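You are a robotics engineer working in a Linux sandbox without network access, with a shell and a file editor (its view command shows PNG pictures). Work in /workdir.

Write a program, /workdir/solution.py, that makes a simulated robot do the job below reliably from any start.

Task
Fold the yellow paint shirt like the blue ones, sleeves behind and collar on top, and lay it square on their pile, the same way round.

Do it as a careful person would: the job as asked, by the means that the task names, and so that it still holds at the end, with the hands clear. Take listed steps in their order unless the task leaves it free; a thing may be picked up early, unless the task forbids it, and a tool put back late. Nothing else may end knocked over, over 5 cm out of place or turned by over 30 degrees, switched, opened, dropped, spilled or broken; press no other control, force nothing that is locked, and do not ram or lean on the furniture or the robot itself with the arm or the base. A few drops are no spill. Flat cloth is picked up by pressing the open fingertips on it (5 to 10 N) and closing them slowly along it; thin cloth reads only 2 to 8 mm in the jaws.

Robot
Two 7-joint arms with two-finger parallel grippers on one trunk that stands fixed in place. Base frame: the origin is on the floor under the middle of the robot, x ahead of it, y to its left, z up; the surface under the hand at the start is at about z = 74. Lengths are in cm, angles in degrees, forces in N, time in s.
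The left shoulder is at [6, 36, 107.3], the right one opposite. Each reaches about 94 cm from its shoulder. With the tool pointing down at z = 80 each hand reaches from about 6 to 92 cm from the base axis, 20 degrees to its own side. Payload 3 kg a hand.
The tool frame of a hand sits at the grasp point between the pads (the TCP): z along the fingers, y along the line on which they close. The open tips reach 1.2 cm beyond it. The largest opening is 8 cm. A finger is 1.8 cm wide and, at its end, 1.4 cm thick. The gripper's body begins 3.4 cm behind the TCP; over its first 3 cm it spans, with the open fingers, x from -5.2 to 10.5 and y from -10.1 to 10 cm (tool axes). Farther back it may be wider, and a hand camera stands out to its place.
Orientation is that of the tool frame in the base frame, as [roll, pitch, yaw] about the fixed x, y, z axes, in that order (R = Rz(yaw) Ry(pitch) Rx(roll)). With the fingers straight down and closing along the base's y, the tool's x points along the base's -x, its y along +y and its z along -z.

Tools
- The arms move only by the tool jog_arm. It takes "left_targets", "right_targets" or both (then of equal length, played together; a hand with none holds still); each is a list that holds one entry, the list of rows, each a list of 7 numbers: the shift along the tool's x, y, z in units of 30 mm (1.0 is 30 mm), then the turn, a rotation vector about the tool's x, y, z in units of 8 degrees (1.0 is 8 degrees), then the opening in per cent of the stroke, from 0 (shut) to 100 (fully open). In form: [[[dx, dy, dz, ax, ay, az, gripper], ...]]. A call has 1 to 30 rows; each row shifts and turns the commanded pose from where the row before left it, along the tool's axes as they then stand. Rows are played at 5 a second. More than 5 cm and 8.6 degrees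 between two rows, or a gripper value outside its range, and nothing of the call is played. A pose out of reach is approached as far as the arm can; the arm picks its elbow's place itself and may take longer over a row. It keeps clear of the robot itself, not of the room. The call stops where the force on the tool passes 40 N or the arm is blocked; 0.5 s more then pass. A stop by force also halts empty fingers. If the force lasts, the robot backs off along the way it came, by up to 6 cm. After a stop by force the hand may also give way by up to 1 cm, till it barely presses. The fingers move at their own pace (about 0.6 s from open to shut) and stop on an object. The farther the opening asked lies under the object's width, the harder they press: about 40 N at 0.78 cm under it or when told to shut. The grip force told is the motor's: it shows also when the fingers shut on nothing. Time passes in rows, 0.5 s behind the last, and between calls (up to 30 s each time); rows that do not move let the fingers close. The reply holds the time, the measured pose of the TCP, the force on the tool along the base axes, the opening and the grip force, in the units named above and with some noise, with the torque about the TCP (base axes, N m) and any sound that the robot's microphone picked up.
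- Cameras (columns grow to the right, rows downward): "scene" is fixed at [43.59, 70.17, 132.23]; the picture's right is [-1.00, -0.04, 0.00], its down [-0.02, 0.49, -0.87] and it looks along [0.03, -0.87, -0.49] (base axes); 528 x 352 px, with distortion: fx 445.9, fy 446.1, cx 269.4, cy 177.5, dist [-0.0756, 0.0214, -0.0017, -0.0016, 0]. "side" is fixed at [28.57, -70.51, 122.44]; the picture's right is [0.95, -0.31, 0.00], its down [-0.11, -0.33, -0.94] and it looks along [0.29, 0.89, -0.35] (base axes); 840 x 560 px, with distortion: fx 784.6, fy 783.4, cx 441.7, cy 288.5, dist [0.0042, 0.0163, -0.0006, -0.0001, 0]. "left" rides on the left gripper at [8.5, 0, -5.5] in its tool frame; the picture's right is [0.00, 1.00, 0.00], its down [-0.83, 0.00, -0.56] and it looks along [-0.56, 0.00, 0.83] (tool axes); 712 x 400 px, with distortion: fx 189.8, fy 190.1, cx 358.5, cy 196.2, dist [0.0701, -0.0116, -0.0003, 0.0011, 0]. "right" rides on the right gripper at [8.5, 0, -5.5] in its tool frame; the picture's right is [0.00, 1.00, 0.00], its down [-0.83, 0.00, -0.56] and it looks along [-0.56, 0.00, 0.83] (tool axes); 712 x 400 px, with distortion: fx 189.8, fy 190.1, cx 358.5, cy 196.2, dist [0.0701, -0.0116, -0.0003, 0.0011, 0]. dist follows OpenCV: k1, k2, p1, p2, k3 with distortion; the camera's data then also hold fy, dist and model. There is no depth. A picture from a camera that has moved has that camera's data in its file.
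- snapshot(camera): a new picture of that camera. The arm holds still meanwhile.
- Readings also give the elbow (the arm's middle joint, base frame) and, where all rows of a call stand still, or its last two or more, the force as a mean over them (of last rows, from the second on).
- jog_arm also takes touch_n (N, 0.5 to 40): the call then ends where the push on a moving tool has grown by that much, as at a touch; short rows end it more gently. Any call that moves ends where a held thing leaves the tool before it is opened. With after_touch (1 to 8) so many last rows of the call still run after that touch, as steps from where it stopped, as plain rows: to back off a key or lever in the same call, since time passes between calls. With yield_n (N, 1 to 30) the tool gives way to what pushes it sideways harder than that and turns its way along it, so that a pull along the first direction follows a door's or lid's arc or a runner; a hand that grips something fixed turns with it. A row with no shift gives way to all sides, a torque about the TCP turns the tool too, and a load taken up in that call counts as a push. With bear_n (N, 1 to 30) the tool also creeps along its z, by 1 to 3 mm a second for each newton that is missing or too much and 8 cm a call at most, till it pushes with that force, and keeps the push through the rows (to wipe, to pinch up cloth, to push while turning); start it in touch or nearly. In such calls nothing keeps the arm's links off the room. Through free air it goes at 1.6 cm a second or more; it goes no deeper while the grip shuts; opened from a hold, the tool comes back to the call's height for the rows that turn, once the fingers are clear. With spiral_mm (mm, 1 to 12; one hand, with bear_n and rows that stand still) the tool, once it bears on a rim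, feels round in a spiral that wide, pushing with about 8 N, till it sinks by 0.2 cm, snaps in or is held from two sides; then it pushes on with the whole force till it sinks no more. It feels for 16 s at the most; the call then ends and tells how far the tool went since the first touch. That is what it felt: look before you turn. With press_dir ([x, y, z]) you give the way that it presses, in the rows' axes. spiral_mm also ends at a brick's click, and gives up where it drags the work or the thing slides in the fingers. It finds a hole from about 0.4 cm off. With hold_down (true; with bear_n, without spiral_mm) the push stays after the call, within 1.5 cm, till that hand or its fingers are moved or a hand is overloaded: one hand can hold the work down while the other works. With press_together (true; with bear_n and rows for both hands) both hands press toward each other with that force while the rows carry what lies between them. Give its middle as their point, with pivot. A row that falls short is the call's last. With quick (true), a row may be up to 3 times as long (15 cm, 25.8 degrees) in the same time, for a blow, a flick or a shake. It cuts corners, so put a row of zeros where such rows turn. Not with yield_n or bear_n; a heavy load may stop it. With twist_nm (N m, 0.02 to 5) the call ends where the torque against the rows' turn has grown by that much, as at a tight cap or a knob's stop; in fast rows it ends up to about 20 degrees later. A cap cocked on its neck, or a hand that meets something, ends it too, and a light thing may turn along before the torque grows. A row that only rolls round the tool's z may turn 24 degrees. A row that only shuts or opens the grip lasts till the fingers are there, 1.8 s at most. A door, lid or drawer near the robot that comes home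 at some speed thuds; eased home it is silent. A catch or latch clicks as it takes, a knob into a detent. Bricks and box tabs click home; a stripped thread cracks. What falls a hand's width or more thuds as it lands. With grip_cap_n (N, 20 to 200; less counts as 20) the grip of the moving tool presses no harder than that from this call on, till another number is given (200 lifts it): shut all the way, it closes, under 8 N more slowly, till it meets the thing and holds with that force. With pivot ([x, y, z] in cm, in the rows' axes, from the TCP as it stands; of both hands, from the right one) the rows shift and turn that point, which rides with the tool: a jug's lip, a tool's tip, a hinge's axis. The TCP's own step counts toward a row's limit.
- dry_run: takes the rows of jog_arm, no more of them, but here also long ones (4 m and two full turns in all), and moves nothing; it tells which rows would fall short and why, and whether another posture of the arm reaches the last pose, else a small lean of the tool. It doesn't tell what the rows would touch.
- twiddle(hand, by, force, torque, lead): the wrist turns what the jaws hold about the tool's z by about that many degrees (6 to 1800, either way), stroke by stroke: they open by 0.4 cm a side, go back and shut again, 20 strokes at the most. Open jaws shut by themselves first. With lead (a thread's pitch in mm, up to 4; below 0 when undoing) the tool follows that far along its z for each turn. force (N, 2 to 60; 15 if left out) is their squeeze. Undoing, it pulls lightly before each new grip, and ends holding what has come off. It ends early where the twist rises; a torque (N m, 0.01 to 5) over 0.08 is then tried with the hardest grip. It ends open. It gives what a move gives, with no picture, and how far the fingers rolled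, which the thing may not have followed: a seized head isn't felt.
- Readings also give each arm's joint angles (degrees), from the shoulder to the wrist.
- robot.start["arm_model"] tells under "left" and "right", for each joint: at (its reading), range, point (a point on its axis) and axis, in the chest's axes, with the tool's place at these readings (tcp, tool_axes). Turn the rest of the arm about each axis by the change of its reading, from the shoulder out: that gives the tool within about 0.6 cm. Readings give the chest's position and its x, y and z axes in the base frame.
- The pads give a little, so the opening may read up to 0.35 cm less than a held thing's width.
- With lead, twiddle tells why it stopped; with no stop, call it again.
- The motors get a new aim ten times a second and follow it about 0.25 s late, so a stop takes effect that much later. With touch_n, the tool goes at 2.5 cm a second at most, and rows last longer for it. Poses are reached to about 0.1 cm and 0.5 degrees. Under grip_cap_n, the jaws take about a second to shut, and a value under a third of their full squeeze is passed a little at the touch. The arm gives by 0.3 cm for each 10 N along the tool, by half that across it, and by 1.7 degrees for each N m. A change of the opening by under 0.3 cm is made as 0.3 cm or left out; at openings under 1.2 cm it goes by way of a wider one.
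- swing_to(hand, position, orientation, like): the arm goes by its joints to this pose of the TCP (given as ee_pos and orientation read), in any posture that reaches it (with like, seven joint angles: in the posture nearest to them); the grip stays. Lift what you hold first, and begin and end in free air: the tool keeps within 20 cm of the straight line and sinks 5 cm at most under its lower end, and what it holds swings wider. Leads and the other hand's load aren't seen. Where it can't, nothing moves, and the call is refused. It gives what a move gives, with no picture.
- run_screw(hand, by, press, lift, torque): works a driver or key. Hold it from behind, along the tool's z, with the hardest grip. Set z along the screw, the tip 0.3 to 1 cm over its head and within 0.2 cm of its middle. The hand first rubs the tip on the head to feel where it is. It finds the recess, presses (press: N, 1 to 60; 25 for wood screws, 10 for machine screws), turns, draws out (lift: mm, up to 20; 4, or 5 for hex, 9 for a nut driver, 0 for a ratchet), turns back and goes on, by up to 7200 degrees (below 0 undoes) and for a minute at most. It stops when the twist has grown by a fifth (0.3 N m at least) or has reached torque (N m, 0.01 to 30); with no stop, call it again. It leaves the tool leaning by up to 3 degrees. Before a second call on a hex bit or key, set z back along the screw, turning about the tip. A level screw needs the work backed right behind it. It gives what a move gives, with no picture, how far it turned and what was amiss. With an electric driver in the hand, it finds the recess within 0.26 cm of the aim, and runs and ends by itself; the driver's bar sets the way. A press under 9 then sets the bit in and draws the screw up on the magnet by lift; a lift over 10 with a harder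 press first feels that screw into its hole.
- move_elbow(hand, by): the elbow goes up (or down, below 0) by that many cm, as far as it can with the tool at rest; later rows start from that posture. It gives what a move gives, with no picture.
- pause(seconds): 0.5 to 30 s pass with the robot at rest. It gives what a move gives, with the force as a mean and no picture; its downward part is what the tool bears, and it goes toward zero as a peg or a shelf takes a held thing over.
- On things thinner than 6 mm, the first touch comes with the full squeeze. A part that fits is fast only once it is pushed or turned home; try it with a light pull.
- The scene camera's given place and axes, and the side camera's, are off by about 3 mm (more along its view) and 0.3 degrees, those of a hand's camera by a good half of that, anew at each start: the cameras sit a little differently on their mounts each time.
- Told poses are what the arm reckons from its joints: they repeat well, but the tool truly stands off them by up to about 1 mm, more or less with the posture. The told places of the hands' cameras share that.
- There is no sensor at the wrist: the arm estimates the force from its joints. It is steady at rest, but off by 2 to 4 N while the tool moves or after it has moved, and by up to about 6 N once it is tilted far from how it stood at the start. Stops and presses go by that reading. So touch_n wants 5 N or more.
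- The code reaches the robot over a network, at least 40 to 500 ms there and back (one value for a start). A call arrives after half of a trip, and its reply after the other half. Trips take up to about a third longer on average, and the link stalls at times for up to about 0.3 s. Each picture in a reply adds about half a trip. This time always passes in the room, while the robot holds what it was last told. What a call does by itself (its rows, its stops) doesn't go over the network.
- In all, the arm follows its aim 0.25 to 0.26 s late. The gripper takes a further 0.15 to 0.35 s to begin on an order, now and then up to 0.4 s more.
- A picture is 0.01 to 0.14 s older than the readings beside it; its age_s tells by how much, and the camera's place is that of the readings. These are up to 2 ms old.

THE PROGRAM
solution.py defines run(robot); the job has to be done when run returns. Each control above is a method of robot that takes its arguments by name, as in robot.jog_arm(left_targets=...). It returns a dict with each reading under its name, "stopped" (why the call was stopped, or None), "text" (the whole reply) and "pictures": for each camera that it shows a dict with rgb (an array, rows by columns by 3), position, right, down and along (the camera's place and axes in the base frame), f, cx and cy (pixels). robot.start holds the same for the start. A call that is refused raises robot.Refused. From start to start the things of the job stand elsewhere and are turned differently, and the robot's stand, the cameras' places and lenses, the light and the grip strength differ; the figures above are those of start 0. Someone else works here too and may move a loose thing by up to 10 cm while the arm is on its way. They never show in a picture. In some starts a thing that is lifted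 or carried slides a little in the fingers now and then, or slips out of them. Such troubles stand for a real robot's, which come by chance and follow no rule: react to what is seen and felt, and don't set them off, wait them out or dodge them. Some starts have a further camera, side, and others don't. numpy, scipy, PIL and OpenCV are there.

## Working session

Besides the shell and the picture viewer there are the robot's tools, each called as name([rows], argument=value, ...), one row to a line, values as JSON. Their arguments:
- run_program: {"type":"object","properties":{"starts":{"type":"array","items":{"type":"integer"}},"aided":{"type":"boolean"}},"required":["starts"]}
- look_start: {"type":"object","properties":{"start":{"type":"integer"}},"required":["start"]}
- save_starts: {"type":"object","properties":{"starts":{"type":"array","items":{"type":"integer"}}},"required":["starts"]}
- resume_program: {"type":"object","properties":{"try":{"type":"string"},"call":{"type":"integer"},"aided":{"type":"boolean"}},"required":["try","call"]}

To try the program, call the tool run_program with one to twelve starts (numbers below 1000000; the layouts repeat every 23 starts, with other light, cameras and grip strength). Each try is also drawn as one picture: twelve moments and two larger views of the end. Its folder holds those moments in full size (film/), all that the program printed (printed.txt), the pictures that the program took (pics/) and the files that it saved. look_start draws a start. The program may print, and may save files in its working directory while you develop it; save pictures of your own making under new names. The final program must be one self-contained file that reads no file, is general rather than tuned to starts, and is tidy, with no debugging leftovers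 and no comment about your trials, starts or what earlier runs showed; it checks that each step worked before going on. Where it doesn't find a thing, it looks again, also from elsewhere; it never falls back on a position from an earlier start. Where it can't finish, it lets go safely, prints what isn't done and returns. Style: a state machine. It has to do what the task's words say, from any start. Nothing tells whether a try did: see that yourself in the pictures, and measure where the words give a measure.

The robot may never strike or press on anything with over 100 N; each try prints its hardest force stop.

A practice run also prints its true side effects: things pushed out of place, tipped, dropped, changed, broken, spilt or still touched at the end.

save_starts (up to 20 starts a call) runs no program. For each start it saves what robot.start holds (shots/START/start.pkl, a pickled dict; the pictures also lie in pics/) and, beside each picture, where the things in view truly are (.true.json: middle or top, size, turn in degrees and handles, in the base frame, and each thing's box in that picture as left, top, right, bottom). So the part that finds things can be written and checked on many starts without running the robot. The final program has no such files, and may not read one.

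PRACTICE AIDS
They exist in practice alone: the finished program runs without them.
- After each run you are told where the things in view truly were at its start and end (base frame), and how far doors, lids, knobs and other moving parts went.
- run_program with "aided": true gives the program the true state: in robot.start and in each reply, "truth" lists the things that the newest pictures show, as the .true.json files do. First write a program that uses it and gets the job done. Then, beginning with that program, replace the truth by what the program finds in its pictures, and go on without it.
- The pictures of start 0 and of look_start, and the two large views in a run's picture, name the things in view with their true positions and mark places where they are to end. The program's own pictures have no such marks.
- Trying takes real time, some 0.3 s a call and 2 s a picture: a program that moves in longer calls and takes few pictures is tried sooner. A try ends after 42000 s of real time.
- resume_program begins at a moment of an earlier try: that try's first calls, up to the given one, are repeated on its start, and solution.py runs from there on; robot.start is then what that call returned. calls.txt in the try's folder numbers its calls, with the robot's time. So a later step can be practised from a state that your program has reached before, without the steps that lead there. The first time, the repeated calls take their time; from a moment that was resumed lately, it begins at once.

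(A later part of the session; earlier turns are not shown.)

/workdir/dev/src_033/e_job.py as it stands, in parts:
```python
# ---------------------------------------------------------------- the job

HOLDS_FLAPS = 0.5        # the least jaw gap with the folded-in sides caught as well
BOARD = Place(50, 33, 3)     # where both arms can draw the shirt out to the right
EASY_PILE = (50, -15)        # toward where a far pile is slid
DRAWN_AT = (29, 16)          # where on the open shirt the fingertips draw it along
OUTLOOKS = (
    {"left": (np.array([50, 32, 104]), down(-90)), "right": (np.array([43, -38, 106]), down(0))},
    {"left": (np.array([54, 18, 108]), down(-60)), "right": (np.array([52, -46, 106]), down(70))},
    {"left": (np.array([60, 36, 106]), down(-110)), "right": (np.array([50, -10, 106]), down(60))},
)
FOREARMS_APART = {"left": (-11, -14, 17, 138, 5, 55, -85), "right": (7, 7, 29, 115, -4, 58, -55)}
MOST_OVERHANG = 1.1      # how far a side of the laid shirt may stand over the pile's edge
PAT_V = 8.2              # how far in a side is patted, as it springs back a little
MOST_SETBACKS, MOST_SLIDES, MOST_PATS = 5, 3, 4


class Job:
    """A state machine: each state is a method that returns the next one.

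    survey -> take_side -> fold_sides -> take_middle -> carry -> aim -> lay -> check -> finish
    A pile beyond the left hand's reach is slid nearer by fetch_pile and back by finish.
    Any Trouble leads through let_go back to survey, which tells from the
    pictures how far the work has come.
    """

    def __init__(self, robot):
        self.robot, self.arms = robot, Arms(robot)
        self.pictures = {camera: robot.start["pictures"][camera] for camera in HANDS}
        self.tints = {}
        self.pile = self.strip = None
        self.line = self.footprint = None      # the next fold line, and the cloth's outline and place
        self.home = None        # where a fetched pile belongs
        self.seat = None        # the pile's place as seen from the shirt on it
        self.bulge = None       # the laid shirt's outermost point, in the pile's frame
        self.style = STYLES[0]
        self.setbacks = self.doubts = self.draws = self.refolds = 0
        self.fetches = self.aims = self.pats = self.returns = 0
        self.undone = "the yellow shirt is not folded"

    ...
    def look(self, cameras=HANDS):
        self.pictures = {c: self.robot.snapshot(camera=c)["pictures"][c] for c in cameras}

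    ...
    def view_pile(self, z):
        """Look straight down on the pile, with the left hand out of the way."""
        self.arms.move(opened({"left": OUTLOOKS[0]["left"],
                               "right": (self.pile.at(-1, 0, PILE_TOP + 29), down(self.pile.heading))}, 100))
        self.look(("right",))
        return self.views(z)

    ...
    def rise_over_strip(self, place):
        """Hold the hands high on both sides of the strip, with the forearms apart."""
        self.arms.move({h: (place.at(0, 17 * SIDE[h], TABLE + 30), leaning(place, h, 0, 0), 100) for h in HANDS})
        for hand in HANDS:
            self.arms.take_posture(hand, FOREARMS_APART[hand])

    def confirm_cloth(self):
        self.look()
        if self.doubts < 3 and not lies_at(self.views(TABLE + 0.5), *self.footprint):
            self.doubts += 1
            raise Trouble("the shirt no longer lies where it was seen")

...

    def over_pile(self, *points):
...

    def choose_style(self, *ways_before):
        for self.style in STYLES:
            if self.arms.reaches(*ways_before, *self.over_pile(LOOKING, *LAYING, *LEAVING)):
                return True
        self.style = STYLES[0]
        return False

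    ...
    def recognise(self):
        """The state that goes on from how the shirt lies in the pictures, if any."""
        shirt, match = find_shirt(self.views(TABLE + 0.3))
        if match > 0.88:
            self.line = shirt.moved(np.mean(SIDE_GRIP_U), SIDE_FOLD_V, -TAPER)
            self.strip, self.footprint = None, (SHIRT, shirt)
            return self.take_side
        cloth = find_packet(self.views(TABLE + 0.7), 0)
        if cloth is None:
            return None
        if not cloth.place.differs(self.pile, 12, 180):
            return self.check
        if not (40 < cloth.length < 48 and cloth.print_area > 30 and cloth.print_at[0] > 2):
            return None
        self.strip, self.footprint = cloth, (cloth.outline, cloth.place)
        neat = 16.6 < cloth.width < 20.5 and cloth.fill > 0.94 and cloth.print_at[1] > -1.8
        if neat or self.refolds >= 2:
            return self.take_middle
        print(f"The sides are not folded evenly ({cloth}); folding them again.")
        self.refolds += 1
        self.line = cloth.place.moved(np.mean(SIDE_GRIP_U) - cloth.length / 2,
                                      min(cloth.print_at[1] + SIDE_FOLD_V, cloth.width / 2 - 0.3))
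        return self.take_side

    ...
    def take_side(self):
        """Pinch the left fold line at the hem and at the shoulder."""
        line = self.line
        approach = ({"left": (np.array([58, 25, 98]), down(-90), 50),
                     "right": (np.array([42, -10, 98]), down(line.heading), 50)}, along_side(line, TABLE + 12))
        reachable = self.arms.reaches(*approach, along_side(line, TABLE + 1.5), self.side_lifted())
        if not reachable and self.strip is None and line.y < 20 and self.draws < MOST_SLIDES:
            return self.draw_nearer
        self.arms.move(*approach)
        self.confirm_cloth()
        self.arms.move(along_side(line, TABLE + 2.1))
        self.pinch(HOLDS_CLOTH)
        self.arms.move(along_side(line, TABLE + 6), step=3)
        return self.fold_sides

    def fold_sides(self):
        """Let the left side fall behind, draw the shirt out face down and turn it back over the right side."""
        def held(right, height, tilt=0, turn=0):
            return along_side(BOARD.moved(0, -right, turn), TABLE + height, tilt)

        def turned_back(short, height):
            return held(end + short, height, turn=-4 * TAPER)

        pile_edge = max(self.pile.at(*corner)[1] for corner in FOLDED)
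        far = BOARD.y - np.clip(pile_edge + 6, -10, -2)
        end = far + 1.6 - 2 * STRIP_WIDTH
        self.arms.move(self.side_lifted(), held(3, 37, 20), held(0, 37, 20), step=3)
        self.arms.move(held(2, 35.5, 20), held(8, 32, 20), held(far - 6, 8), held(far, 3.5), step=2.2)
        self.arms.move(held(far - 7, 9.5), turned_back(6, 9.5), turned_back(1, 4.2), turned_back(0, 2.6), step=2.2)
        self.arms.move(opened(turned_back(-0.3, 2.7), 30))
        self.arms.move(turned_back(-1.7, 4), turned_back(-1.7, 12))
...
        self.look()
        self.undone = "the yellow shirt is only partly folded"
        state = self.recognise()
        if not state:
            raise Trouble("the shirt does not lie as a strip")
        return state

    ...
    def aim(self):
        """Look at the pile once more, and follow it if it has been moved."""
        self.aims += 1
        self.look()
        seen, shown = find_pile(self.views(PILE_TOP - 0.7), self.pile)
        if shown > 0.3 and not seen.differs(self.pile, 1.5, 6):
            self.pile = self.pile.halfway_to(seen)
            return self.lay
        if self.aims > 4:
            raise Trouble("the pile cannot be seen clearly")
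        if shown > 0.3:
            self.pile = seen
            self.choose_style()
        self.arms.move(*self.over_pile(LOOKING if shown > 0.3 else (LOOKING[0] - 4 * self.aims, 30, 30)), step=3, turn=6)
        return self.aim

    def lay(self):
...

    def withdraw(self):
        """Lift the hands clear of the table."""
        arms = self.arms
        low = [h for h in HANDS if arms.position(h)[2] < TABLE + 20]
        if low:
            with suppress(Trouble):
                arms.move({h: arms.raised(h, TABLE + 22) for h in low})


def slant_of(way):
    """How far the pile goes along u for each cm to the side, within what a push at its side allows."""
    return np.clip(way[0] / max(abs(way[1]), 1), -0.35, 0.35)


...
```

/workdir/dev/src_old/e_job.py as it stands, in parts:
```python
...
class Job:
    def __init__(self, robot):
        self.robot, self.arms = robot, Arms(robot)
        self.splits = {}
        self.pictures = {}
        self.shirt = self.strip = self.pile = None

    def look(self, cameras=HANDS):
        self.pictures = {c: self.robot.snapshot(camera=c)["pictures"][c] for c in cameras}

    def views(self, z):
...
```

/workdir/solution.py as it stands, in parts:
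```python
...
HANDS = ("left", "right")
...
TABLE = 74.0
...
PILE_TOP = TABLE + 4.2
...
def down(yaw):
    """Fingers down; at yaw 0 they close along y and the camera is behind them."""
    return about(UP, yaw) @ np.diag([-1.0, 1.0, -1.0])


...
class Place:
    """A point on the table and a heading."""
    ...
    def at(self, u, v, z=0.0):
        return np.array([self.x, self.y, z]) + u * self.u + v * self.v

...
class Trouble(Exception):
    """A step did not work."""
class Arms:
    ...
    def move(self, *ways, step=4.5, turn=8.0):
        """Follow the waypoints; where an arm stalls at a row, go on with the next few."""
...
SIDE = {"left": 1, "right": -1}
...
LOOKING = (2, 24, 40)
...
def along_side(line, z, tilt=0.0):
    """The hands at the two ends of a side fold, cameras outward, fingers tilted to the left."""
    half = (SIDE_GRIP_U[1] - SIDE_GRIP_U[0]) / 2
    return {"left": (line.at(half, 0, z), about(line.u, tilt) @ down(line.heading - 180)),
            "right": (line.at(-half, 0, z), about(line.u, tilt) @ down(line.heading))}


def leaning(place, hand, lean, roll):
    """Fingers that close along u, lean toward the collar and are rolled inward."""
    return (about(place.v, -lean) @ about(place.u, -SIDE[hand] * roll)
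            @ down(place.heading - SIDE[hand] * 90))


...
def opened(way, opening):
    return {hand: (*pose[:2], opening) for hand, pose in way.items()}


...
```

```bash
cd /workdir && python3 - <<'EOF'
p='src/e_job.py'; s=open(p).read()
def rep(a,b):
    global s
    assert s.count(a)==1,(s.count(a),a)
    s=s.replace(a,b)
head=s[:s.index('    def __init__(self, robot):')]
rep(head,'''# ---------------------------------------------------------------- the job

HOLDS_FLAPS = 0.5            # the least jaw gap with the folded-in sides caught as well
BOARD = Place(50, 33, 3)     # where both arms can draw the shirt out to the right
EASY_PILE = (50, -15)        # toward where a far pile is slid
DRAWN_AT = (29, 16)          # where on the open shirt the fingertips draw it along
MOST_OVERHANG = 1.1          # how far a side of the laid shirt may stand over the pile's edge
PAT_V = 8.2                  # how far in a side is patted, as it springs back a little
MOST_SETBACKS, MOST_DOUBTS, MOST_REFOLDS, MOST_SLIDES, MOST_AIMS, MOST_PATS = 5, 3, 2, 3, 4, 4

# Poses from which the hand cameras overlook the table.
OUTLOOKS = (
    {"left": (np.array([50, 32, 104]), down(-90)), "right": (np.array([43, -38, 106]), down(0))},
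    {"left": (np.array([54, 18, 108]), down(-60)), "right": (np.array([52, -46, 106]), down(70))},
    {"left": (np.array([60, 36, 106]), down(-110)), "right": (np.array([50, -10, 106]), down(60))},
)
# Joint angles over the strip that keep the forearms apart when the hands come together.
FOREARMS_APART = {"left": (-11, -14, 17, 138, 5, 55, -85), "right": (7, 7, 29, 115, -4, 58, -55)}


class Job:
    """A state machine: each state is a method that returns the next one.

    survey -> take_side -> fold_sides -> take_middle -> carry -> aim -> lay -> check -> finish

    draw_nearer brings a shirt into reach before take_side.  fetch_pile does so for
    the pile before take_middle, and finish slides it back.  pat mends what check finds.
    Any Trouble leads through let_go back to survey, which tells from the pictures
    how far the work has come.
    """

''')
rep('''        self.pile = self.strip = None
        self.line = self.footprint = None      # the next fold line, and the cloth's outline and place
''','''        self.pile = None
        self.strip = None       # the shirt with its sides folded behind
        self.line = None        # the next fold line
        self.footprint = None   # the cloth's outline and place
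''')
rep('''        self.arms.move(opened({"left": OUTLOOKS[0]["left"],
                               "right": (self.pile.at(-1, 0, PILE_TOP + 29), down(self.pile.heading))}, 100))
''','''        above = self.pile.at(-1, 0, PILE_TOP + 29), down(self.pile.heading)
        self.arms.move(opened({"left": OUTLOOKS[0]["left"], "right": above}, 100))
''')
rep('''        self.arms.move({h: (place.at(0, 17 * SIDE[h], TABLE + 30), leaning(place, h, 0, 0), 100) for h in HANDS})
''','''        self.arms.move({h: (place.at(0, 17 * SIDE[h], TABLE + 30), leaning(place, h, 0, 0), 100)
                        for h in HANDS})
''')
rep('''    def confirm_cloth(self):
        self.look()
        if self.doubts < 3 and''','''    def confirm_cloth(self):
        """A last look before the fingers come down."""
        self.look()
        if self.doubts < MOST_DOUBTS and''')
rep('''    def choose_style(self, *ways_before):
''','''    def choose_style(self, *ways_before):
        """Take the first style in which both arms reach all the way over the pile, if any does."""
''')
rep('self.refolds >= 2','self.refolds >= MOST_REFOLDS')
rep('''        approach = ({"left": (np.array([58, 25, 98]), down(-90), 50),
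                     "right": (np.array([42, -10, 98]), down(line.heading), 50)}, along_side(line, TABLE + 12))
''','''        ready = {"left": (np.array([58, 25, 98]), down(-90)),
                 "right": (np.array([42, -10, 98]), down(line.heading))}
        approach = opened(ready, 50), along_side(line, TABLE + 12)
''')
rep('''"""Let the left side fall behind, draw the shirt out face down and turn it back over the right side."""''','''"""Let the left side fall behind, draw the shirt out face down, and turn it over its right side."""''')
rep('''        self.arms.move(held(far - 7, 9.5), turned_back(6, 9.5), turned_back(1, 4.2), turned_back(0, 2.6), step=2.2)
''','''        self.arms.move(held(far - 7, 9.5), turned_back(6, 9.5), turned_back(1, 4.2), turned_back(0, 2.6),
                       step=2.2)
''')
rep('''        if self.aims > 4:
            raise Trouble("the pile cannot be seen clearly")
        if shown > 0.3:
            self.pile = seen
            self.choose_style()
        self.arms.move(*self.over_pile(LOOKING if shown > 0.3 else (LOOKING[0] - 4 * self.aims, 30, 30)), step=3, turn=6)
        return self.aim
''','''        if self.aims > MOST_AIMS:
            raise Trouble("the pile cannot be seen clearly")
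        if shown > 0.3:
            self.pile, outlook = seen, LOOKING
            self.choose_style()
        else:
            outlook = (LOOKING[0] - 4 * self.aims, 30, 30)
        self.arms.move(*self.over_pile(outlook), step=3, turn=6)
        return self.aim
''')
rep('''        pile = self.pile
        self.arms.move({"left": (np.array([pile.x, pile.y + 24, PILE_TOP + 20]), leaning(pile, "left", 15, 25)),
                        "right": (pile.at(-3, -10, PILE_TOP + 20), leaning(pile, "right", 0, 10))})
''','''        pile, z = self.pile, PILE_TOP + 20
        self.arms.move({"left": (np.array([pile.x, pile.y + 24, z]), leaning(pile, "left", 15, 25)),
                        "right": (pile.at(-3, -10, z), leaning(pile, "right", 0, 10))})
''')
# withdraw is a helper, not a state
w=s[s.index('    def withdraw(self):'):s.index('def slant_of')]
s=s.replace(w,'\n')
rep('    def over_pile(self, *points):',w.rstrip('\n')+'\n\n    def over_pile(self, *points):')
open(p,'w').write(s)
EOF
dev/build.sh; awk 'length>110{print FILENAME":"FNR": "length": "$0}' src/*.py; sed -n '/^# -* the job/,$p' solution.py
```

```text
built
# ---------------------------------------------------------------- the job

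HOLDS_FLAPS = 0.5            # the least jaw gap with the folded-in sides caught as well
BOARD = Place(50, 33, 3)     # where both arms can draw the shirt out to the right
EASY_PILE = (50, -15)        # toward where a far pile is slid
DRAWN_AT = (29, 16)          # where on the open shirt the fingertips draw it along
MOST_OVERHANG = 1.1          # how far a side of the laid shirt may stand over the pile's edge
PAT_V = 8.2                  # how far in a side is patted, as it springs back a little
MOST_SETBACKS, MOST_DOUBTS, MOST_REFOLDS, MOST_SLIDES, MOST_AIMS, MOST_PATS = 5, 3, 2, 3, 4, 4

# Poses from which the hand cameras overlook the table.
OUTLOOKS = (
    {"left": (np.array([50, 32, 104]), down(-90)), "right": (np.array([43, -38, 106]), down(0))},
    {"left": (np.array([54, 18, 108]), down(-60)), "right": (np.array([52, -46, 106]), down(70))},
    {"left": (np.array([60, 36, 106]), down(-110)), "right": (np.array([50, -10, 106]), down(60))},
)
# Joint angles over the strip that keep the forearms apart when the hands come together.
FOREARMS_APART = {"left": (-11, -14, 17, 138, 5, 55, -85), "right": (7, 7, 29, 115, -4, 58, -55)}


class Job:
    """A state machine: each state is a method that returns the next one.

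    survey -> take_side -> fold_sides -> take_middle -> carry -> aim -> lay -> check -> finish

    draw_nearer brings a shirt into reach before take_side.  fetch_pile does so for
    the pile before take_middle, and finish slides it back.  pat mends what check finds.
    Any Trouble leads through let_go back to survey, which tells from the pictures
    how far the work has come.
    """

    def __init__(self, robot):
        self.robot, self.arms = robot, Arms(robot)
        self.pictures = {camera: robot.start["pictures"][camera] for camera in HANDS}
        self.tints = {}
        self.pile = None
        self.strip = None       # the shirt with its sides folded behind
        self.line = None        # the next fold line
        self.footprint = None   # the cloth's outline and place
        self.home = None        # where a fetched pile belongs
        self.seat = None        # the pile's place as seen from the shirt on it
        self.bulge = None       # the laid shirt's outermost point, in the pile's frame
        self.style = STYLES[0]
        self.setbacks = self.doubts = self.draws = self.refolds = 0
        self.fetches = self.aims = self.pats = self.returns = 0
        self.undone = "the yellow shirt is not folded"

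    # ------------------------------------------------------------ helpers

    def look(self, cameras=HANDS):
        self.pictures = {c: self.robot.snapshot(camera=c)["pictures"][c] for c in cameras}

    def views(self, z):
        for camera, picture in self.pictures.items():
            self.tints[camera] = self.tints.get(camera) or tint_of(picture)
        return [TopView(p, self.tints[c] or Tint(), z) for c, p in self.pictures.items()]

    def view_pile(self, z):
        """Look straight down on the pile, with the left hand out of the way."""
        above = self.pile.at(-1, 0, PILE_TOP + 29), down(self.pile.heading)
        self.arms.move(opened({"left": OUTLOOKS[0]["left"], "right": above}, 100))
        self.look(("right",))
        return self.views(z)

    def locate_pile(self):
        pile, shown = find_pile(self.view_pile(PILE_TOP - 0.7))
        if shown < 0.7:
            raise Trouble("the pile is not where it was seen")
        self.pile = pile

    def rise_over_strip(self, place):
        """Hold the hands high on both sides of the strip, with the forearms apart."""
        self.arms.move({h: (place.at(0, 17 * SIDE[h], TABLE + 30), leaning(place, h, 0, 0), 100)
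                        for h in HANDS})
        for hand in HANDS:
            self.arms.take_posture(hand, FOREARMS_APART[hand])

    def confirm_cloth(self):
        """A last look before the fingers come down."""
        self.look()
        if self.doubts < MOST_DOUBTS and not lies_at(self.views(TABLE + 0.5), *self.footprint):
            self.doubts += 1
            raise Trouble("the shirt no longer lies where it was seen")

    def pinch(self, least_gap):
        """Close the fingertips slowly along the cloth; if they catch too little, spread it again."""
        arms, opening = self.arms, self.arms.opening["left"]
        arms.grip(HANDS, opening, rows=6, bear_n=7.5)
        arms.grip(HANDS, 0, rows=4, bear_n=7.5)
        if arms.reading["stopped"] or max(map(arms.gap, HANDS)) > 1.2:
            arms.grip(HANDS, 0, rows=2, bear_n=7.5)
        if min(map(arms.gap, HANDS)) < least_gap:
            arms.grip(HANDS, opening, rows=10, bear_n=7.5)
            raise Trouble("the fingers caught too little cloth")

    def slide_pile(self, goal):
        """Push the pile to the goal, with both fingertips of the right hand at the foot of one side."""
        start, end = goal.local(self.pile.at(0, 0)), np.zeros(2)
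        behind = np.array([slant_of(start), np.sign(start[1])])
        rotation = leaning(goal, "right", 0, 15 if start[1] < 0 else -32)

        def beside(middle, gap, height):
            return {"right": (goal.at(*middle + (10.3 + gap) * behind, TABLE + height), rotation, 100)}

        self.arms.move(beside(start, 4.5, 20))
        self.arms.move(beside(start, 4.5, 4), beside(start, 3.5, 1.75), step=2.5)
        self.arms.move(beside(end, 0, 1.75), step=0.7)
        self.pile = goal
        self.arms.move(beside(end, 4, 3), beside(end, 4.5, 20), step=3)

    def withdraw(self):
        """Lift the hands clear of the table."""
        arms = self.arms
        low = [h for h in HANDS if arms.position(h)[2] < TABLE + 20]
        if low:
            with suppress(Trouble):
                arms.move({h: arms.raised(h, TABLE + 22) for h in low})

    def over_pile(self, *points):
        return [over_pile(self.pile.moved(*LAYING_OFFSET), point, self.style) for point in points]

    def choose_style(self, *ways_before):
        """Take the first style in which both arms reach all the way over the pile, if any does."""
        for self.style in STYLES:
            if self.arms.reaches(*ways_before, *self.over_pile(LOOKING, *LAYING, *LEAVING)):
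                return True
        self.style = STYLES[0]
        return False

    def side_lifted(self):
        return along_side(self.line.moved(0, -4), TABLE + 26)

    def way_to_pile(self):
        return across(self.line, TABLE + 27), across(Place(58, -5, self.pile.heading / 2), TABLE + 28)

    def pile_is_away(self):
        return self.home is not None and self.pile.differs(self.home, 3, 15)

    def recognise(self):
        """The state that goes on from how the shirt lies in the pictures, if any."""
        shirt, match = find_shirt(self.views(TABLE + 0.3))
        if match > 0.88:
            self.line = shirt.moved(np.mean(SIDE_GRIP_U), SIDE_FOLD_V, -TAPER)
            self.strip, self.footprint = None, (SHIRT, shirt)
            return self.take_side
        cloth = find_packet(self.views(TABLE + 0.7), 0)
        if cloth is None:
            return None
        if not cloth.place.differs(self.pile, 12, 180):
            return self.check
        if not (40 < cloth.length < 48 and cloth.print_area > 30 and cloth.print_at[0] > 2):
            return None
        self.strip, self.footprint = cloth, (cloth.outline, cloth.place)
        neat = 16.6 < cloth.width < 20.5 and cloth.fill > 0.94 and cloth.print_at[1] > -1.8
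        if neat or self.refolds >= MOST_REFOLDS:
            return self.take_middle
        print(f"The sides are not folded evenly ({cloth}); folding them again.")
        self.refolds += 1
        self.line = cloth.place.moved(np.mean(SIDE_GRIP_U) - cloth.length / 2,
                                      min(cloth.print_at[1] + SIDE_FOLD_V, cloth.width / 2 - 0.3))
        return self.take_side

    # ------------------------------------------------------------ states

    def survey(self):
        """Find the pile and the shirt, from further places while one of them is unclear."""
        best, state = 0.5, None
        for outlook in OUTLOOKS if self.setbacks or self.draws else (None, *OUTLOOKS):
            if outlook:
                self.arms.move(opened(outlook, 100))
                self.look()
            pile, shown = find_pile(self.views(PILE_TOP - 0.7))
            if shown > best:
                self.pile, best = pile, shown
            if self.pile:
                state = self.recognise() or state
            if state and (best > 0.85 or state == self.check):
                break
        if not state:
            self.undone += ": it does not lie flat in view" if self.pile else ": the pile is not in view"
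        return state or self.finish

    def draw_nearer(self):
        """Draw the open shirt to the left under the left fingertips, so that both hands can take it."""
        def over(place, z):
            return {"left": (place.at(0, 0, z), down(place.heading - 90), 100)}

        self.draws += 1
        arms, start = self.arms, self.footprint[1].moved(*DRAWN_AT)
        end = Place(start.x - 2, start.y + 11, start.heading - np.clip(start.heading, -10, 10))
        arms.move({**opened(OUTLOOKS[0], 100), **over(start, TABLE + 16)})
        self.confirm_cloth()
        arms.move(over(start, TABLE + 2.1))
        arms.grip(["left"], 100, rows=5, bear_n=5)
        track = arms.tracks([over(end, arms.position("left")[2])], step=0.8, turn=0.8)["left"]
        arms.jog({"left": arms.rows("left", track)}, bear_n=5)
        self.withdraw()
        return self.survey

    def take_side(self):
        """Pinch the left fold line at the hem and at the shoulder."""
        line = self.line
        ready = {"left": (np.array([58, 25, 98]), down(-90)),
                 "right": (np.array([42, -10, 98]), down(line.heading))}
        approach = opened(ready, 50), along_side(line, TABLE + 12)
        reachable = self.arms.reaches(*approach, along_side(line, TABLE + 1.5), self.side_lifted())
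        if not reachable and self.strip is None and line.y < 20 and self.draws < MOST_SLIDES:
            return self.draw_nearer
        self.arms.move(*approach)
        self.confirm_cloth()
        self.arms.move(along_side(line, TABLE + 2.1))
        self.pinch(HOLDS_CLOTH)
        self.arms.move(along_side(line, TABLE + 6), step=3)
        return self.fold_sides

    def fold_sides(self):
        """Let the left side fall behind, draw the shirt out face down, and turn it over its right side."""
        def held(right, height, tilt=0, turn=0):
            return along_side(BOARD.moved(0, -right, turn), TABLE + height, tilt)

        def turned_back(short, height):
            return held(end + short, height, turn=-4 * TAPER)

        pile_edge = max(self.pile.at(*corner)[1] for corner in FOLDED)
        far = BOARD.y - np.clip(pile_edge + 6, -10, -2)
        end = far + 1.6 - 2 * STRIP_WIDTH
        self.arms.move(self.side_lifted(), held(3, 37, 20), held(0, 37, 20), step=3)
        self.arms.move(held(2, 35.5, 20), held(8, 32, 20), held(far - 6, 8), held(far, 3.5), step=2.2)
        self.arms.move(held(far - 7, 9.5), turned_back(6, 9.5), turned_back(1, 4.2), turned_back(0, 2.6),
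                       step=2.2)
        self.arms.move(opened(turned_back(-0.3, 2.7), 30))
        self.arms.move(turned_back(-1.7, 4), turned_back(-1.7, 12))
        self.rise_over_strip(BOARD.moved(1.5, -end - STRIP_WIDTH / 2))
        self.look()
        self.undone = "the yellow shirt is only partly folded"
        state = self.recognise()
        if not state:
            raise Trouble("the shirt does not lie as a strip")
        return state

    def fetch_pile(self):
        """Slide the pile to the left till both hands can reach over it."""
        self.fetches += 1
        self.locate_pile()
        self.home = self.home or self.pile
        way = self.pile.local(EASY_PILE)
        goals = [self.pile.moved(slant_of(way) * shift, shift) for shift in np.arange(4, max(way[1] - 6, 5))]
        self.slide_pile(min(goals, key=lambda goal: max(shortfall(goal), 0.9)))
        self.locate_pile()
        return self.take_middle

    def take_middle(self):
        """Pinch the cross fold through all its layers."""
        self.line = line = self.strip.place.moved(CROSS_FOLD_U - self.strip.length / 2, 0)
        reachable = shortfall(self.pile) < 2.8
        if reachable:
            self.rise_over_strip(self.strip.place)
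            self.arms.move(opened(across(line, TABLE + 15), 90))
            reachable = self.choose_style(*self.way_to_pile())
        if not reachable and self.fetches < MOST_SLIDES and self.pile.local(EASY_PILE)[1] > 10:
            return self.fetch_pile
        if not reachable:
            self.undone += ": the pile is out of reach"
            return self.finish
        self.confirm_cloth()
        self.arms.move(across(line, TABLE + 2.6))
        self.pinch(HOLDS_FLAPS if self.setbacks < 3 else HOLDS_CLOTH)
        return self.carry

    def carry(self):
        """Lift the strip, so that it hangs folded in half, and bring it over the pile."""
        lifted, halfway = self.way_to_pile()
        self.arms.move(lifted, step=2.5)
        self.arms.move(halfway, *self.over_pile(LOOKING), step=3.5, turn=6)
        self.aims = 0
        return self.aim

    def aim(self):
        """Look at the pile once more, and follow it if it has been moved."""
        self.aims += 1
        self.look()
        seen, shown = find_pile(self.views(PILE_TOP - 0.7), self.pile)
        if shown > 0.3 and not seen.differs(self.pile, 1.5, 6):
            self.pile = self.pile.halfway_to(seen)
            return self.lay
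        if self.aims > MOST_AIMS:
            raise Trouble("the pile cannot be seen clearly")
        if shown > 0.3:
            self.pile, outlook = seen, LOOKING
            self.choose_style()
        else:
            outlook = (LOOKING[0] - 4 * self.aims, 30, 30)
        self.arms.move(*self.over_pile(outlook), step=3, turn=6)
        return self.aim

    def lay(self):
        """Set the collar end down and lay the fold back to the pile's near edge."""
        self.arms.move(*self.over_pile(*LAYING), step=2)
        self.undone = "the yellow shirt does not lie neatly on the pile"
        self.arms.move(opened(*self.over_pile(LAYING[-1]), 35))
        self.arms.move(*self.over_pile(*LEAVING), step=2)
        pile, z = self.pile, PILE_TOP + 20
        self.arms.move({"left": (np.array([pile.x, pile.y + 24, z]), leaning(pile, "left", 15, 25)),
                        "right": (pile.at(-3, -10, z), leaning(pile, "right", 0, 10))})
        return self.check

    def check(self):
        """Measure the folded shirt against the pile, with the hands clear."""
        views = self.view_pile(PILE_TOP + 1.2)
        packet = find_packet(views, self.pile.heading)
        if packet is None:
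            raise Trouble("the shirt is not on the pile")
        if self.seat:
            self.pile = packet.place.moved(*self.seat)
        self.seat = (*packet.place.local(self.pile.at(0, 0)), self.pile.heading - packet.place.heading)
        faults = faults_of(packet, self.pile, area(largest(views[0].blue)))
        self.undone = f"the yellow shirt is on the pile, but {' and '.join(faults)}" if faults else None
        print(f"The folded shirt measures {packet}; the pile is at {self.pile}.")
        cloth = self.pile.local(packet.points)
        self.bulge = cloth[np.abs(cloth[:, 1]).argmax()]
        overhang = abs(self.bulge[1]) - FOLDED_SIZE[1] / 2
        return self.pat if MOST_OVERHANG < overhang < 5 and self.pats < MOST_PATS else self.finish

    def pat(self):
        """Push in a side that bulges over the pile's edge, with the fingertips just above the pile."""
        self.pats += 1
        u, side = np.clip(self.bulge[0], -6.5, 6.5), np.sign(self.bulge[1])
        rotation, clear = leaning(self.pile, "right", 0, -15 * side), abs(self.bulge[1]) + 3

        def beside(v, height):
            return {"right": (self.pile.at(u, side * v, PILE_TOP + height), rotation, 40)}

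        self.arms.move(beside(clear, 12))
        self.arms.move(beside(clear, 1.8), step=2.5)
        self.seat = None
        self.arms.move(beside(PAT_V, 1.8), step=0.7)
        self.arms.move(beside(clear, 2.3), beside(clear, 14), step=2)
        return self.check

    def finish(self):
        """Slide a fetched pile back to where it stood, and leave the hands clear."""
        self.withdraw()
        if not self.pile_is_away() or self.returns >= MOST_SLIDES:
            return None
        self.returns += 1
        self.slide_pile(self.home)
        if self.seat:
            return self.check
        self.locate_pile()
        return self.finish

    def let_go(self):
        """Put down what the hands hold, and look at things anew."""
        arms = self.arms
        shut = [h for h in HANDS if arms.opening[h] == 0]
        if any(map(arms.holds, shut)):
            near_pile = any(np.linalg.norm(self.pile.local(arms.position(h))) < 25 for h in shut)
            floor = (PILE_TOP if near_pile else TABLE) + 5
            with suppress(Trouble):
                arms.move({h: arms.raised(h, min(floor, arms.position(h)[2])) for h in shut}, step=3)
        if shut:
            arms.grip(shut, 50, rows=2)
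        self.withdraw()
        return self.survey if self.setbacks <= MOST_SETBACKS else self.finish


def slant_of(way):
    """How far the pile goes along u for each cm to the side, within what a push at its side allows."""
    return np.clip(way[0] / max(abs(way[1]), 1), -0.35, 0.35)


def faults_of(packet, pile, uncovered):
    """In what the folded shirt differs from those under it."""
    cloth, half = pile.local(packet.points), np.array(FOLDED_SIZE) / 2
    low, high = cloth.min(axis=0), cloth.max(axis=0)
    tests = {"it is not of the pile's size": np.abs(high - low - FOLDED_SIZE).max() > 2.5,
             "it is off the pile's edges": np.abs([low + half, high - half]).max() > 2.5 or uncovered > 60,
             "it lies askew": abs(wrap(packet.place.heading - pile.heading)) > 8,
             "it is not smooth and square": packet.fill < 0.9 or packet.print_area < 75,
             "its collar is out of place": packet.print_at[0] > 0 or abs(packet.print_at[1]) > 2.5}
    return [fault for fault, failed in tests.items() if failed]


def run(robot):
    job = Job(robot)
    state = job.survey
    while state:
        try:
            state = state()
        except (Trouble, robot.Refused) as trouble:
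            print(f"Setback in {state.__name__}: {trouble}.")
            job.setbacks += 1
            state = job.let_go if job.setbacks <= MOST_SETBACKS + 1 else None
    undone = "; ".join(filter(None, [job.undone, job.pile_is_away() and "the pile is not back in its place"]))
    print(f"Not done: {undone}." if undone else "Done: the yellow shirt lies folded on the pile.")
```

```bash
cd /workdir && python3 - <<'EOF'
p='src/e_job.py'; s=open(p).read()
def rep(a,b):
    global s
    assert s.count(a)==1,(s.count(a),a)
    s=s.replace(a,b)
rep('''             "it lies askew"''','''             "a side sticks out": np.abs(cloth[:, 1]).max() - half[1] > 1.5,
             "it lies askew"''')
rep('''        """Put down what the hands hold, and look at things anew."""
        arms = self.arms
''','''        """Put down what the hands hold, and look at things anew."""
        self.undone = self.undone or "the yellow shirt is not checked again"
        arms = self.arms
''')
open(p,'w').write(s)
EOF
dev/build.sh; cp solution.py dev/final_a.py; md5sum solution.py; grep -n -i -E 'debug|open\(|trial|layout|start [0-9]|truth' solution.py; wc -l solution.py
```

```text
built
d94c078cf5f88237fe344536c0917fed  solution.py
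954 solution.py
```

run_program(starts=[13801,13803,13806,13807,13808,13814,13815,13817,13818,13820,13821,13809])

```text
start 13801: the program ran to its end; ended at 79 s after 40 calls; force stops 0; side effects: none; picture: runs/034_start13801/film.png
truly, at the start (base frame, cm): yellow paint shirt middle [51.0, 15.9, 74.2], its own corners (two of the hem, then the upper outer ends) [[27.0, 31.3, 74.2], [28.7, -2.0, 74.2], [63.7, -8.8, 74.3], [61.2, 41.6, 74.3]], the middle of its top edge [71.3, 16.9, 74.2], 100% lying open; folded blue paint shirt middle [47.5, -37.7, 77.1], turned -117.0 degrees; folded blue paint shirt middle [48.4, -37.3, 75.0], turned -119.0 degrees
truly, at the end (base frame, cm): yellow paint shirt middle [46.9, -37.3, 79.6], its own corners (two of the hem, then the upper outer ends) [[56.2, -37.9, 79.0], [52.6, -42.5, 78.9], [53.9, -38.3, 78.9], [49.7, -43.5, 80.8]], the middle of its top edge [57.7, -41.4, 78.5], 28% lying open; folded blue paint shirt middle [47.5, -37.7, 77.1], turned -117.0 degrees; folded blue paint shirt middle [48.4, -37.3, 75.0], turned -119.0 degrees
The folded shirt measures 22.0 by 20.0 cm at (47.3, -37.8) at -26.3 degrees; the pile is at (47.7, -37.6) at -24.8 degrees.
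The folded shirt measures 22.3 by 19.1 cm at (47.4, -37.6) at -22.3 degrees; the pile is at (47.7, -37.6) at -24.8 degrees.
Done: the yellow shirt lies folded on the pile.

start 13803: the program ran to its end; ended at 85 s after 34 calls; force stops 0; side effects: none; picture: runs/034_start13803/film.png
truly, at the start (base frame, cm): yellow paint shirt middle [58.2, 4.5, 74.2], its own corners (two of the hem, then the upper outer ends) [[37.1, 23.6, 74.2], [33.3, -9.5, 74.2], [66.8, -21.9, 74.3], [72.4, 28.2, 74.3]], the middle of its top edge [78.4, 2.2, 74.2], 100% lying open; folded blue paint shirt middle [55.5, -41.2, 77.1], turned -75.0 degrees; folded blue paint shirt middle [56.5, -39.9, 75.0], turned -78.0 degrees
truly, at the end (base frame, cm): yellow paint shirt middle [54.9, -41.0, 79.8], its own corners (two of the hem, then the upper outer ends) [[62.8, -34.6, 78.9], [61.2, -41.7, 78.7], [61.2, -41.5, 79.6], [61.0, -45.1, 81.3]], the middle of its top edge [64.7, -36.1, 78.3], 27% lying open; folded blue paint shirt middle [55.5, -41.2, 77.1], turned -75.0 degrees; folded blue paint shirt middle [56.5, -39.9, 75.0], turned -78.0 degrees
truly, parts that move: door lever turns from 0 (shut) to 40 (open) degrees: -0 at the start, -0 to -0 on the way, -0 at the end
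The folded shirt measures 21.4 by 17.8 cm at (55.2, -40.6) at 18.6 degrees; the pile is at (55.5, -41.0) at 15.1 degrees.
Done: the yellow shirt lies folded on the pile.

start 13806: the program ran to its end; ended at 97 s after 37 calls; force stops 0; side effects: none; picture: runs/034_start13806/film.png
truly, at the start (base frame, cm): yellow paint shirt middle [49.6, 0.6, 74.2], its own corners (two of the hem, then the upper outer ends) [[27.0, 18.0, 74.2], [26.0, -15.3, 74.2], [60.3, -25.0, 74.3], [61.9, 25.5, 74.3]], the middle of its top edge [69.9, 0.0, 74.2], 100% lying open; folded blue paint shirt middle [43.7, -43.1, 77.1], turned -94.0 degrees; folded blue paint shirt middle [44.6, -43.2, 75.0], turned -97.0 degrees
truly, at the end (base frame, cm): yellow paint shirt middle [42.8, -43.2, 79.8], its own corners (two of the hem, then the upper outer ends) [[50.3, -41.1, 78.5], [48.5, -45.0, 79.2], [46.8, -44.1, 79.0], [47.6, -49.3, 81.2]], the middle of its top edge [54.6, -45.4, 78.3], 27% lying open; folded blue paint shirt middle [43.6, -43.1, 77.1], turned -94.0 degrees; folded blue paint shirt middle [44.6, -43.2, 75.0], turned -97.0 degrees
truly, parts that move: door lever turns from 0 (shut) to 40 (open) degrees: -0 at the start, -0 to -0 on the way, -0 at the end
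The folded shirt measures 22.0 by 17.7 cm at (43.3, -43.1) at -7.0 degrees; the pile is at (43.5, -42.8) at -3.5 degrees.
Done: the yellow shirt lies folded on the pile.

start 13807: the program ran to its end; ended at 74 s after 34 calls; force stops 0; side effects: none; picture: runs/034_start13807/film.png
truly, at the start (base frame, cm): yellow paint shirt middle [58.6, 10.3, 74.2], its own corners (two of the hem, then the upper outer ends) [[31.0, 17.4, 74.2], [43.0, -13.6, 74.2], [78.4, -9.0, 74.3], [60.1, 38.0, 74.3]], the middle of its top edge [77.5, 17.7, 74.2], 100% lying open; folded blue paint shirt middle [49.5, -37.3, 77.1], turned -65.0 degrees; folded blue paint shirt middle [50.2, -36.7, 75.0], turned -68.0 degrees
truly, at the end (base frame, cm): yellow paint shirt middle [49.0, -37.6, 79.6], its own corners (two of the hem, then the upper outer ends) [[56.5, -31.1, 78.4], [55.6, -36.5, 79.0], [53.7, -36.1, 79.4], [55.3, -40.7, 81.0]], the middle of its top edge [59.8, -33.0, 78.3], 27% lying open; folded blue paint shirt middle [49.5, -37.3, 77.1], turned -65.0 degrees; folded blue paint shirt middle [50.2, -36.7, 75.0], turned -68.0 degrees
The folded shirt measures 21.7 by 17.7 cm at (49.6, -37.1) at 23.8 degrees; the pile is at (49.5, -37.1) at 23.8 degrees.
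Done: the yellow shirt lies folded on the pile.

start 13808: the program ran to its end; ended at 73 s after 34 calls; force stops 0; side effects: none; picture: runs/034_start13808/film.png
truly, at the start (base frame, cm): yellow paint shirt middle [56.1, 5.5, 74.2], its own corners (two of the hem, then the upper outer ends) [[36.0, 25.8, 74.2], [30.5, -7.0, 74.2], [63.2, -21.3, 74.3], [71.6, 28.5, 74.3]], the middle of its top edge [76.1, 2.1, 74.2], 100% lying open; folded blue paint shirt middle [52.9, -41.6, 77.1], turned -93.0 degrees; folded blue paint shirt middle [53.9, -41.6, 75.0], turned -96.0 degrees
truly, at the end (base frame, cm): yellow paint shirt middle [52.4, -41.5, 79.8], its own corners (two of the hem, then the upper outer ends) [[59.7, -38.0, 78.9], [59.0, -45.2, 78.8], [58.3, -39.6, 78.4], [58.0, -45.6, 81.5]], the middle of its top edge [62.3, -40.6, 78.3], 27% lying open; folded blue paint shirt middle [52.9, -41.6, 77.1], turned -93.0 degrees; folded blue paint shirt middle [53.9, -41.6, 75.0], turned -96.0 degrees
truly, parts that move: door lever turns from 0 (shut) to 40 (open) degrees: -0 at the start, -0 to -0 on the way, -0 at the end
The folded shirt measures 21.7 by 18.5 cm at (52.5, -41.7) at 0.8 degrees; the pile is at (52.9, -41.4) at -2.7 degrees.
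Done: the yellow shirt lies folded on the pile.

start 13814: the program ran to its end; ended at 122 s after 49 calls; force stops 0; side effects: none; picture: runs/034_start13814/film.png
truly, at the start (base frame, cm): yellow paint shirt middle [52.3, 2.6, 74.2], its own corners (two of the hem, then the upper outer ends) [[29.4, 19.7, 74.2], [28.9, -13.6, 74.2], [63.4, -22.8, 74.3], [64.2, 27.6, 74.3]], the middle of its top edge [72.6, 2.3, 74.2], 100% lying open; folded blue paint shirt middle [54.1, -46.3, 77.1], turned -107.0 degrees; folded blue paint shirt middle [55.1, -46.2, 75.0], turned -109.0 degrees
truly, at the end (base frame, cm): yellow paint shirt middle [51.3, -46.5, 79.9], its own corners (two of the hem, then the upper outer ends) [[58.0, -47.4, 78.3], [56.0, -51.3, 78.6], [55.6, -51.1, 79.7], [53.7, -52.9, 81.9]], the middle of its top edge [61.3, -49.3, 78.3], 26% lying open; folded blue paint shirt middle [52.4, -46.5, 77.1], turned -110.0 degrees; folded blue paint shirt middle [53.4, -46.6, 75.0], turned -110.0 degrees
The folded shirt measures 21.0 by 17.8 cm at (54.6, -39.2) at -15.7 degrees; the pile is at (55.2, -38.8) at -13.7 degrees.
The folded shirt measures 21.0 by 17.7 cm at (51.9, -46.8) at -20.2 degrees; the pile is at (52.6, -46.4) at -18.2 degrees.
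Done: the yellow shirt lies folded on the pile.

start 13815: the program ran to its end; ended at 108 s after 49 calls; force stops 0; side effects: none; picture: runs/034_start13815/film.png
truly, at the start (base frame, cm): yellow paint shirt middle [54.2, 0.7, 74.2], its own corners (two of the hem, then the upper outer ends) [[30.8, 17.0, 74.2], [31.3, -16.3, 74.2], [66.1, -24.3, 74.3], [65.3, 26.1, 74.3]], the middle of its top edge [74.5, 1.1, 74.2], 100% lying open; folded blue paint shirt middle [60.7, -50.6, 77.1], turned -85.0 degrees; folded blue paint shirt middle [61.9, -49.9, 75.0], turned -87.0 degrees
truly, at the end (base frame, cm): yellow paint shirt middle [59.8, -51.5, 79.7], its own corners (two of the hem, then the upper outer ends) [[65.7, -47.8, 79.4], [65.4, -52.8, 80.0], [64.5, -48.3, 78.3], [66.8, -55.4, 80.5]], the middle of its top edge [70.4, -50.7, 78.4], 28% lying open; folded blue paint shirt middle [59.7, -51.3, 77.1], turned -88.0 degrees; folded blue paint shirt middle [61.0, -50.9, 75.0], turned -89.0 degrees
The folded shirt measures 22.7 by 18.2 cm at (59.4, -40.0) at 6.5 degrees; the pile is at (59.0, -39.8) at 7.0 degrees.
The folded shirt measures 22.8 by 18.2 cm at (60.0, -51.7) at 2.0 degrees; the pile is at (59.6, -51.5) at 2.5 degrees.
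Done: the yellow shirt lies folded on the pile.

start 13817: the program ran to its end; ended at 75 s after 37 calls; force stops 0; side effects: none; picture: runs/034_start13817/film.png
truly, at the start (base frame, cm): yellow paint shirt middle [53.6, 14.8, 74.2], its own corners (two of the hem, then the upper outer ends) [[30.4, 31.4, 74.2], [30.5, -1.9, 74.2], [65.0, -10.3, 74.2], [65.0, 40.1, 74.2]], the middle of its top edge [73.9, 14.9, 74.2], 100% lying open; folded blue paint shirt middle [53.7, -36.7, 77.1], turned -113.0 degrees; folded blue paint shirt middle [54.6, -36.3, 75.0], turned -116.0 degrees
truly, at the end (base frame, cm): yellow paint shirt middle [52.7, -36.8, 79.7], its own corners (two of the hem, then the upper outer ends) [[62.2, -37.8, 78.7], [59.0, -40.6, 78.6], [57.9, -38.4, 79.3], [53.8, -44.0, 80.4]], the middle of its top edge [63.1, -41.9, 78.3], 27% lying open; folded blue paint shirt middle [53.7, -36.7, 77.1], turned -113.0 degrees; folded blue paint shirt middle [54.6, -36.3, 75.0], turned -116.0 degrees
The folded shirt measures 21.3 by 17.6 cm at (53.4, -37.3) at -26.7 degrees; the pile is at (53.8, -36.7) at -22.7 degrees.
Done: the yellow shirt lies folded on the pile.

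start 13818: the program ran to its end; ended at 79 s after 34 calls; force stops 0; side effects: none; picture: runs/034_start13818/film.png
truly, at the start (base frame, cm): yellow paint shirt middle [55.5, 0.7, 74.2], its own corners (two of the hem, then the upper outer ends) [[35.6, 21.1, 74.2], [29.8, -11.7, 74.2], [62.5, -26.1, 74.3], [71.1, 23.6, 74.3]], the middle of its top edge [75.5, -2.8, 74.2], 100% lying open; folded blue paint shirt middle [47.0, -44.4, 77.1], turned -77.0 degrees; folded blue paint shirt middle [48.1, -43.2, 75.0], turned -80.0 degrees
truly, at the end (base frame, cm): yellow paint shirt middle [46.3, -44.4, 79.7], its own corners (two of the hem, then the upper outer ends) [[53.8, -41.6, 79.0], [53.2, -44.2, 78.7], [51.1, -44.2, 78.2], [52.3, -48.5, 80.7]], the middle of its top edge [56.2, -39.9, 78.3], 27% lying open; folded blue paint shirt middle [47.0, -44.4, 77.1], turned -77.0 degrees; folded blue paint shirt middle [48.1, -43.2, 75.0], turned -80.0 degrees
The folded shirt measures 21.6 by 18.1 cm at (46.6, -44.5) at 14.7 degrees; the pile is at (46.9, -44.5) at 13.2 degrees.
Done: the yellow shirt lies folded on the pile.

start 13820: the program ran to its end; ended at 85 s after 37 calls; force stops 0; side effects: none; picture: runs/034_start13820/film.png
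truly, at the start (base frame, cm): yellow paint shirt middle [53.5, 7.8, 74.2], its own corners (two of the hem, then the upper outer ends) [[33.3, 28.0, 74.2], [28.0, -4.9, 74.2], [60.8, -18.9, 74.3], [68.9, 30.9, 74.3]], the middle of its top edge [73.5, 4.6, 74.2], 100% lying open; folded blue paint shirt middle [42.6, -40.3, 77.1], turned -75.0 degrees; folded blue paint shirt middle [43.6, -39.1, 75.0], turned -78.0 degrees
truly, at the end (base frame, cm): yellow paint shirt middle [41.8, -40.6, 79.7], its own corners (two of the hem, then the upper outer ends) [[47.7, -37.2, 78.9], [48.4, -38.8, 79.1], [46.3, -37.9, 78.2], [48.0, -44.3, 80.7]], the middle of its top edge [52.8, -37.5, 78.3], 27% lying open; folded blue paint shirt middle [42.6, -40.3, 77.1], turned -75.0 degrees; folded blue paint shirt middle [43.6, -39.1, 75.0], turned -78.0 degrees
The folded shirt measures 21.6 by 18.1 cm at (42.4, -40.7) at 14.1 degrees; the pile is at (42.7, -40.0) at 15.6 degrees.
Done: the yellow shirt lies folded on the pile.

start 13821: the program ran to its end; ended at 89 s after 37 calls; force stops 0; side effects: none; picture: runs/034_start13821/film.png
truly, at the start (base frame, cm): yellow paint shirt middle [57.6, -6.0, 74.2], its own corners (two of the hem, then the upper outer ends) [[33.5, 9.2, 74.2], [35.5, -24.0, 74.2], [70.5, -30.6, 74.3], [67.6, 19.8, 74.3]], the middle of its top edge [77.9, -4.9, 74.2], 100% lying open; folded blue paint shirt middle [42.6, -40.2, 77.1], turned -87.0 degrees; folded blue paint shirt middle [43.7, -39.6, 75.0], turned -89.0 degrees
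truly, at the end (base frame, cm): yellow paint shirt middle [41.9, -41.0, 79.7], its own corners (two of the hem, then the upper outer ends) [[49.4, -36.9, 79.0], [47.3, -42.6, 79.0], [47.0, -41.9, 78.4], [47.4, -46.8, 81.1]], the middle of its top edge [54.3, -41.2, 78.2], 28% lying open; folded blue paint shirt middle [42.6, -40.2, 77.1], turned -87.0 degrees; folded blue paint shirt middle [43.7, -39.6, 75.0], turned -89.0 degrees
truly, parts that move: door lever turns from 0 (shut) to 40 (open) degrees: -0 at the start, -0 to -0 on the way, -0 at the end
The folded shirt measures 22.2 by 18.4 cm at (43.0, -40.9) at 1.4 degrees; the pile is at (42.6, -40.3) at 3.4 degrees.
Done: the yellow shirt lies folded on the pile.

start 13809: the program ran to its end; ended at 83 s after 44 calls; force stops 0; side effects: none; picture: runs/034_start13809/film.png
truly, at the start (base frame, cm): yellow paint shirt middle [56.3, 12.5, 74.2], its own corners (two of the hem, then the upper outer ends) [[40.0, 35.9, 74.2], [28.9, 4.5, 74.2], [58.7, -15.1, 74.3], [75.5, 32.5, 74.3]], the middle of its top edge [75.4, 5.8, 74.2], 100% lying open; folded blue paint shirt middle [47.5, -37.7, 77.1], turned -90.0 degrees; folded blue paint shirt middle [48.5, -37.4, 75.0], turned -92.0 degrees
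truly, at the end (base frame, cm): yellow paint shirt middle [46.6, -37.8, 79.6], its own corners (two of the hem, then the upper outer ends) [[54.2, -33.9, 79.2], [54.0, -38.4, 79.0], [52.6, -35.0, 78.8], [52.8, -41.7, 81.0]], the middle of its top edge [57.5, -38.9, 78.3], 27% lying open; folded blue paint shirt middle [47.5, -37.7, 77.1], turned -90.0 degrees; folded blue paint shirt middle [48.5, -37.4, 75.0], turned -92.0 degrees
The folded shirt measures 21.7 by 19.1 cm at (47.0, -38.2) at -1.0 degrees; the pile is at (47.5, -37.5) at 1.0 degrees.
The folded shirt measures 21.8 by 18.1 cm at (47.1, -37.8) at 1.5 degrees; the pile is at (47.5, -37.5) at 1.0 degrees.
Done: the yellow shirt lies folded on the pile.
```

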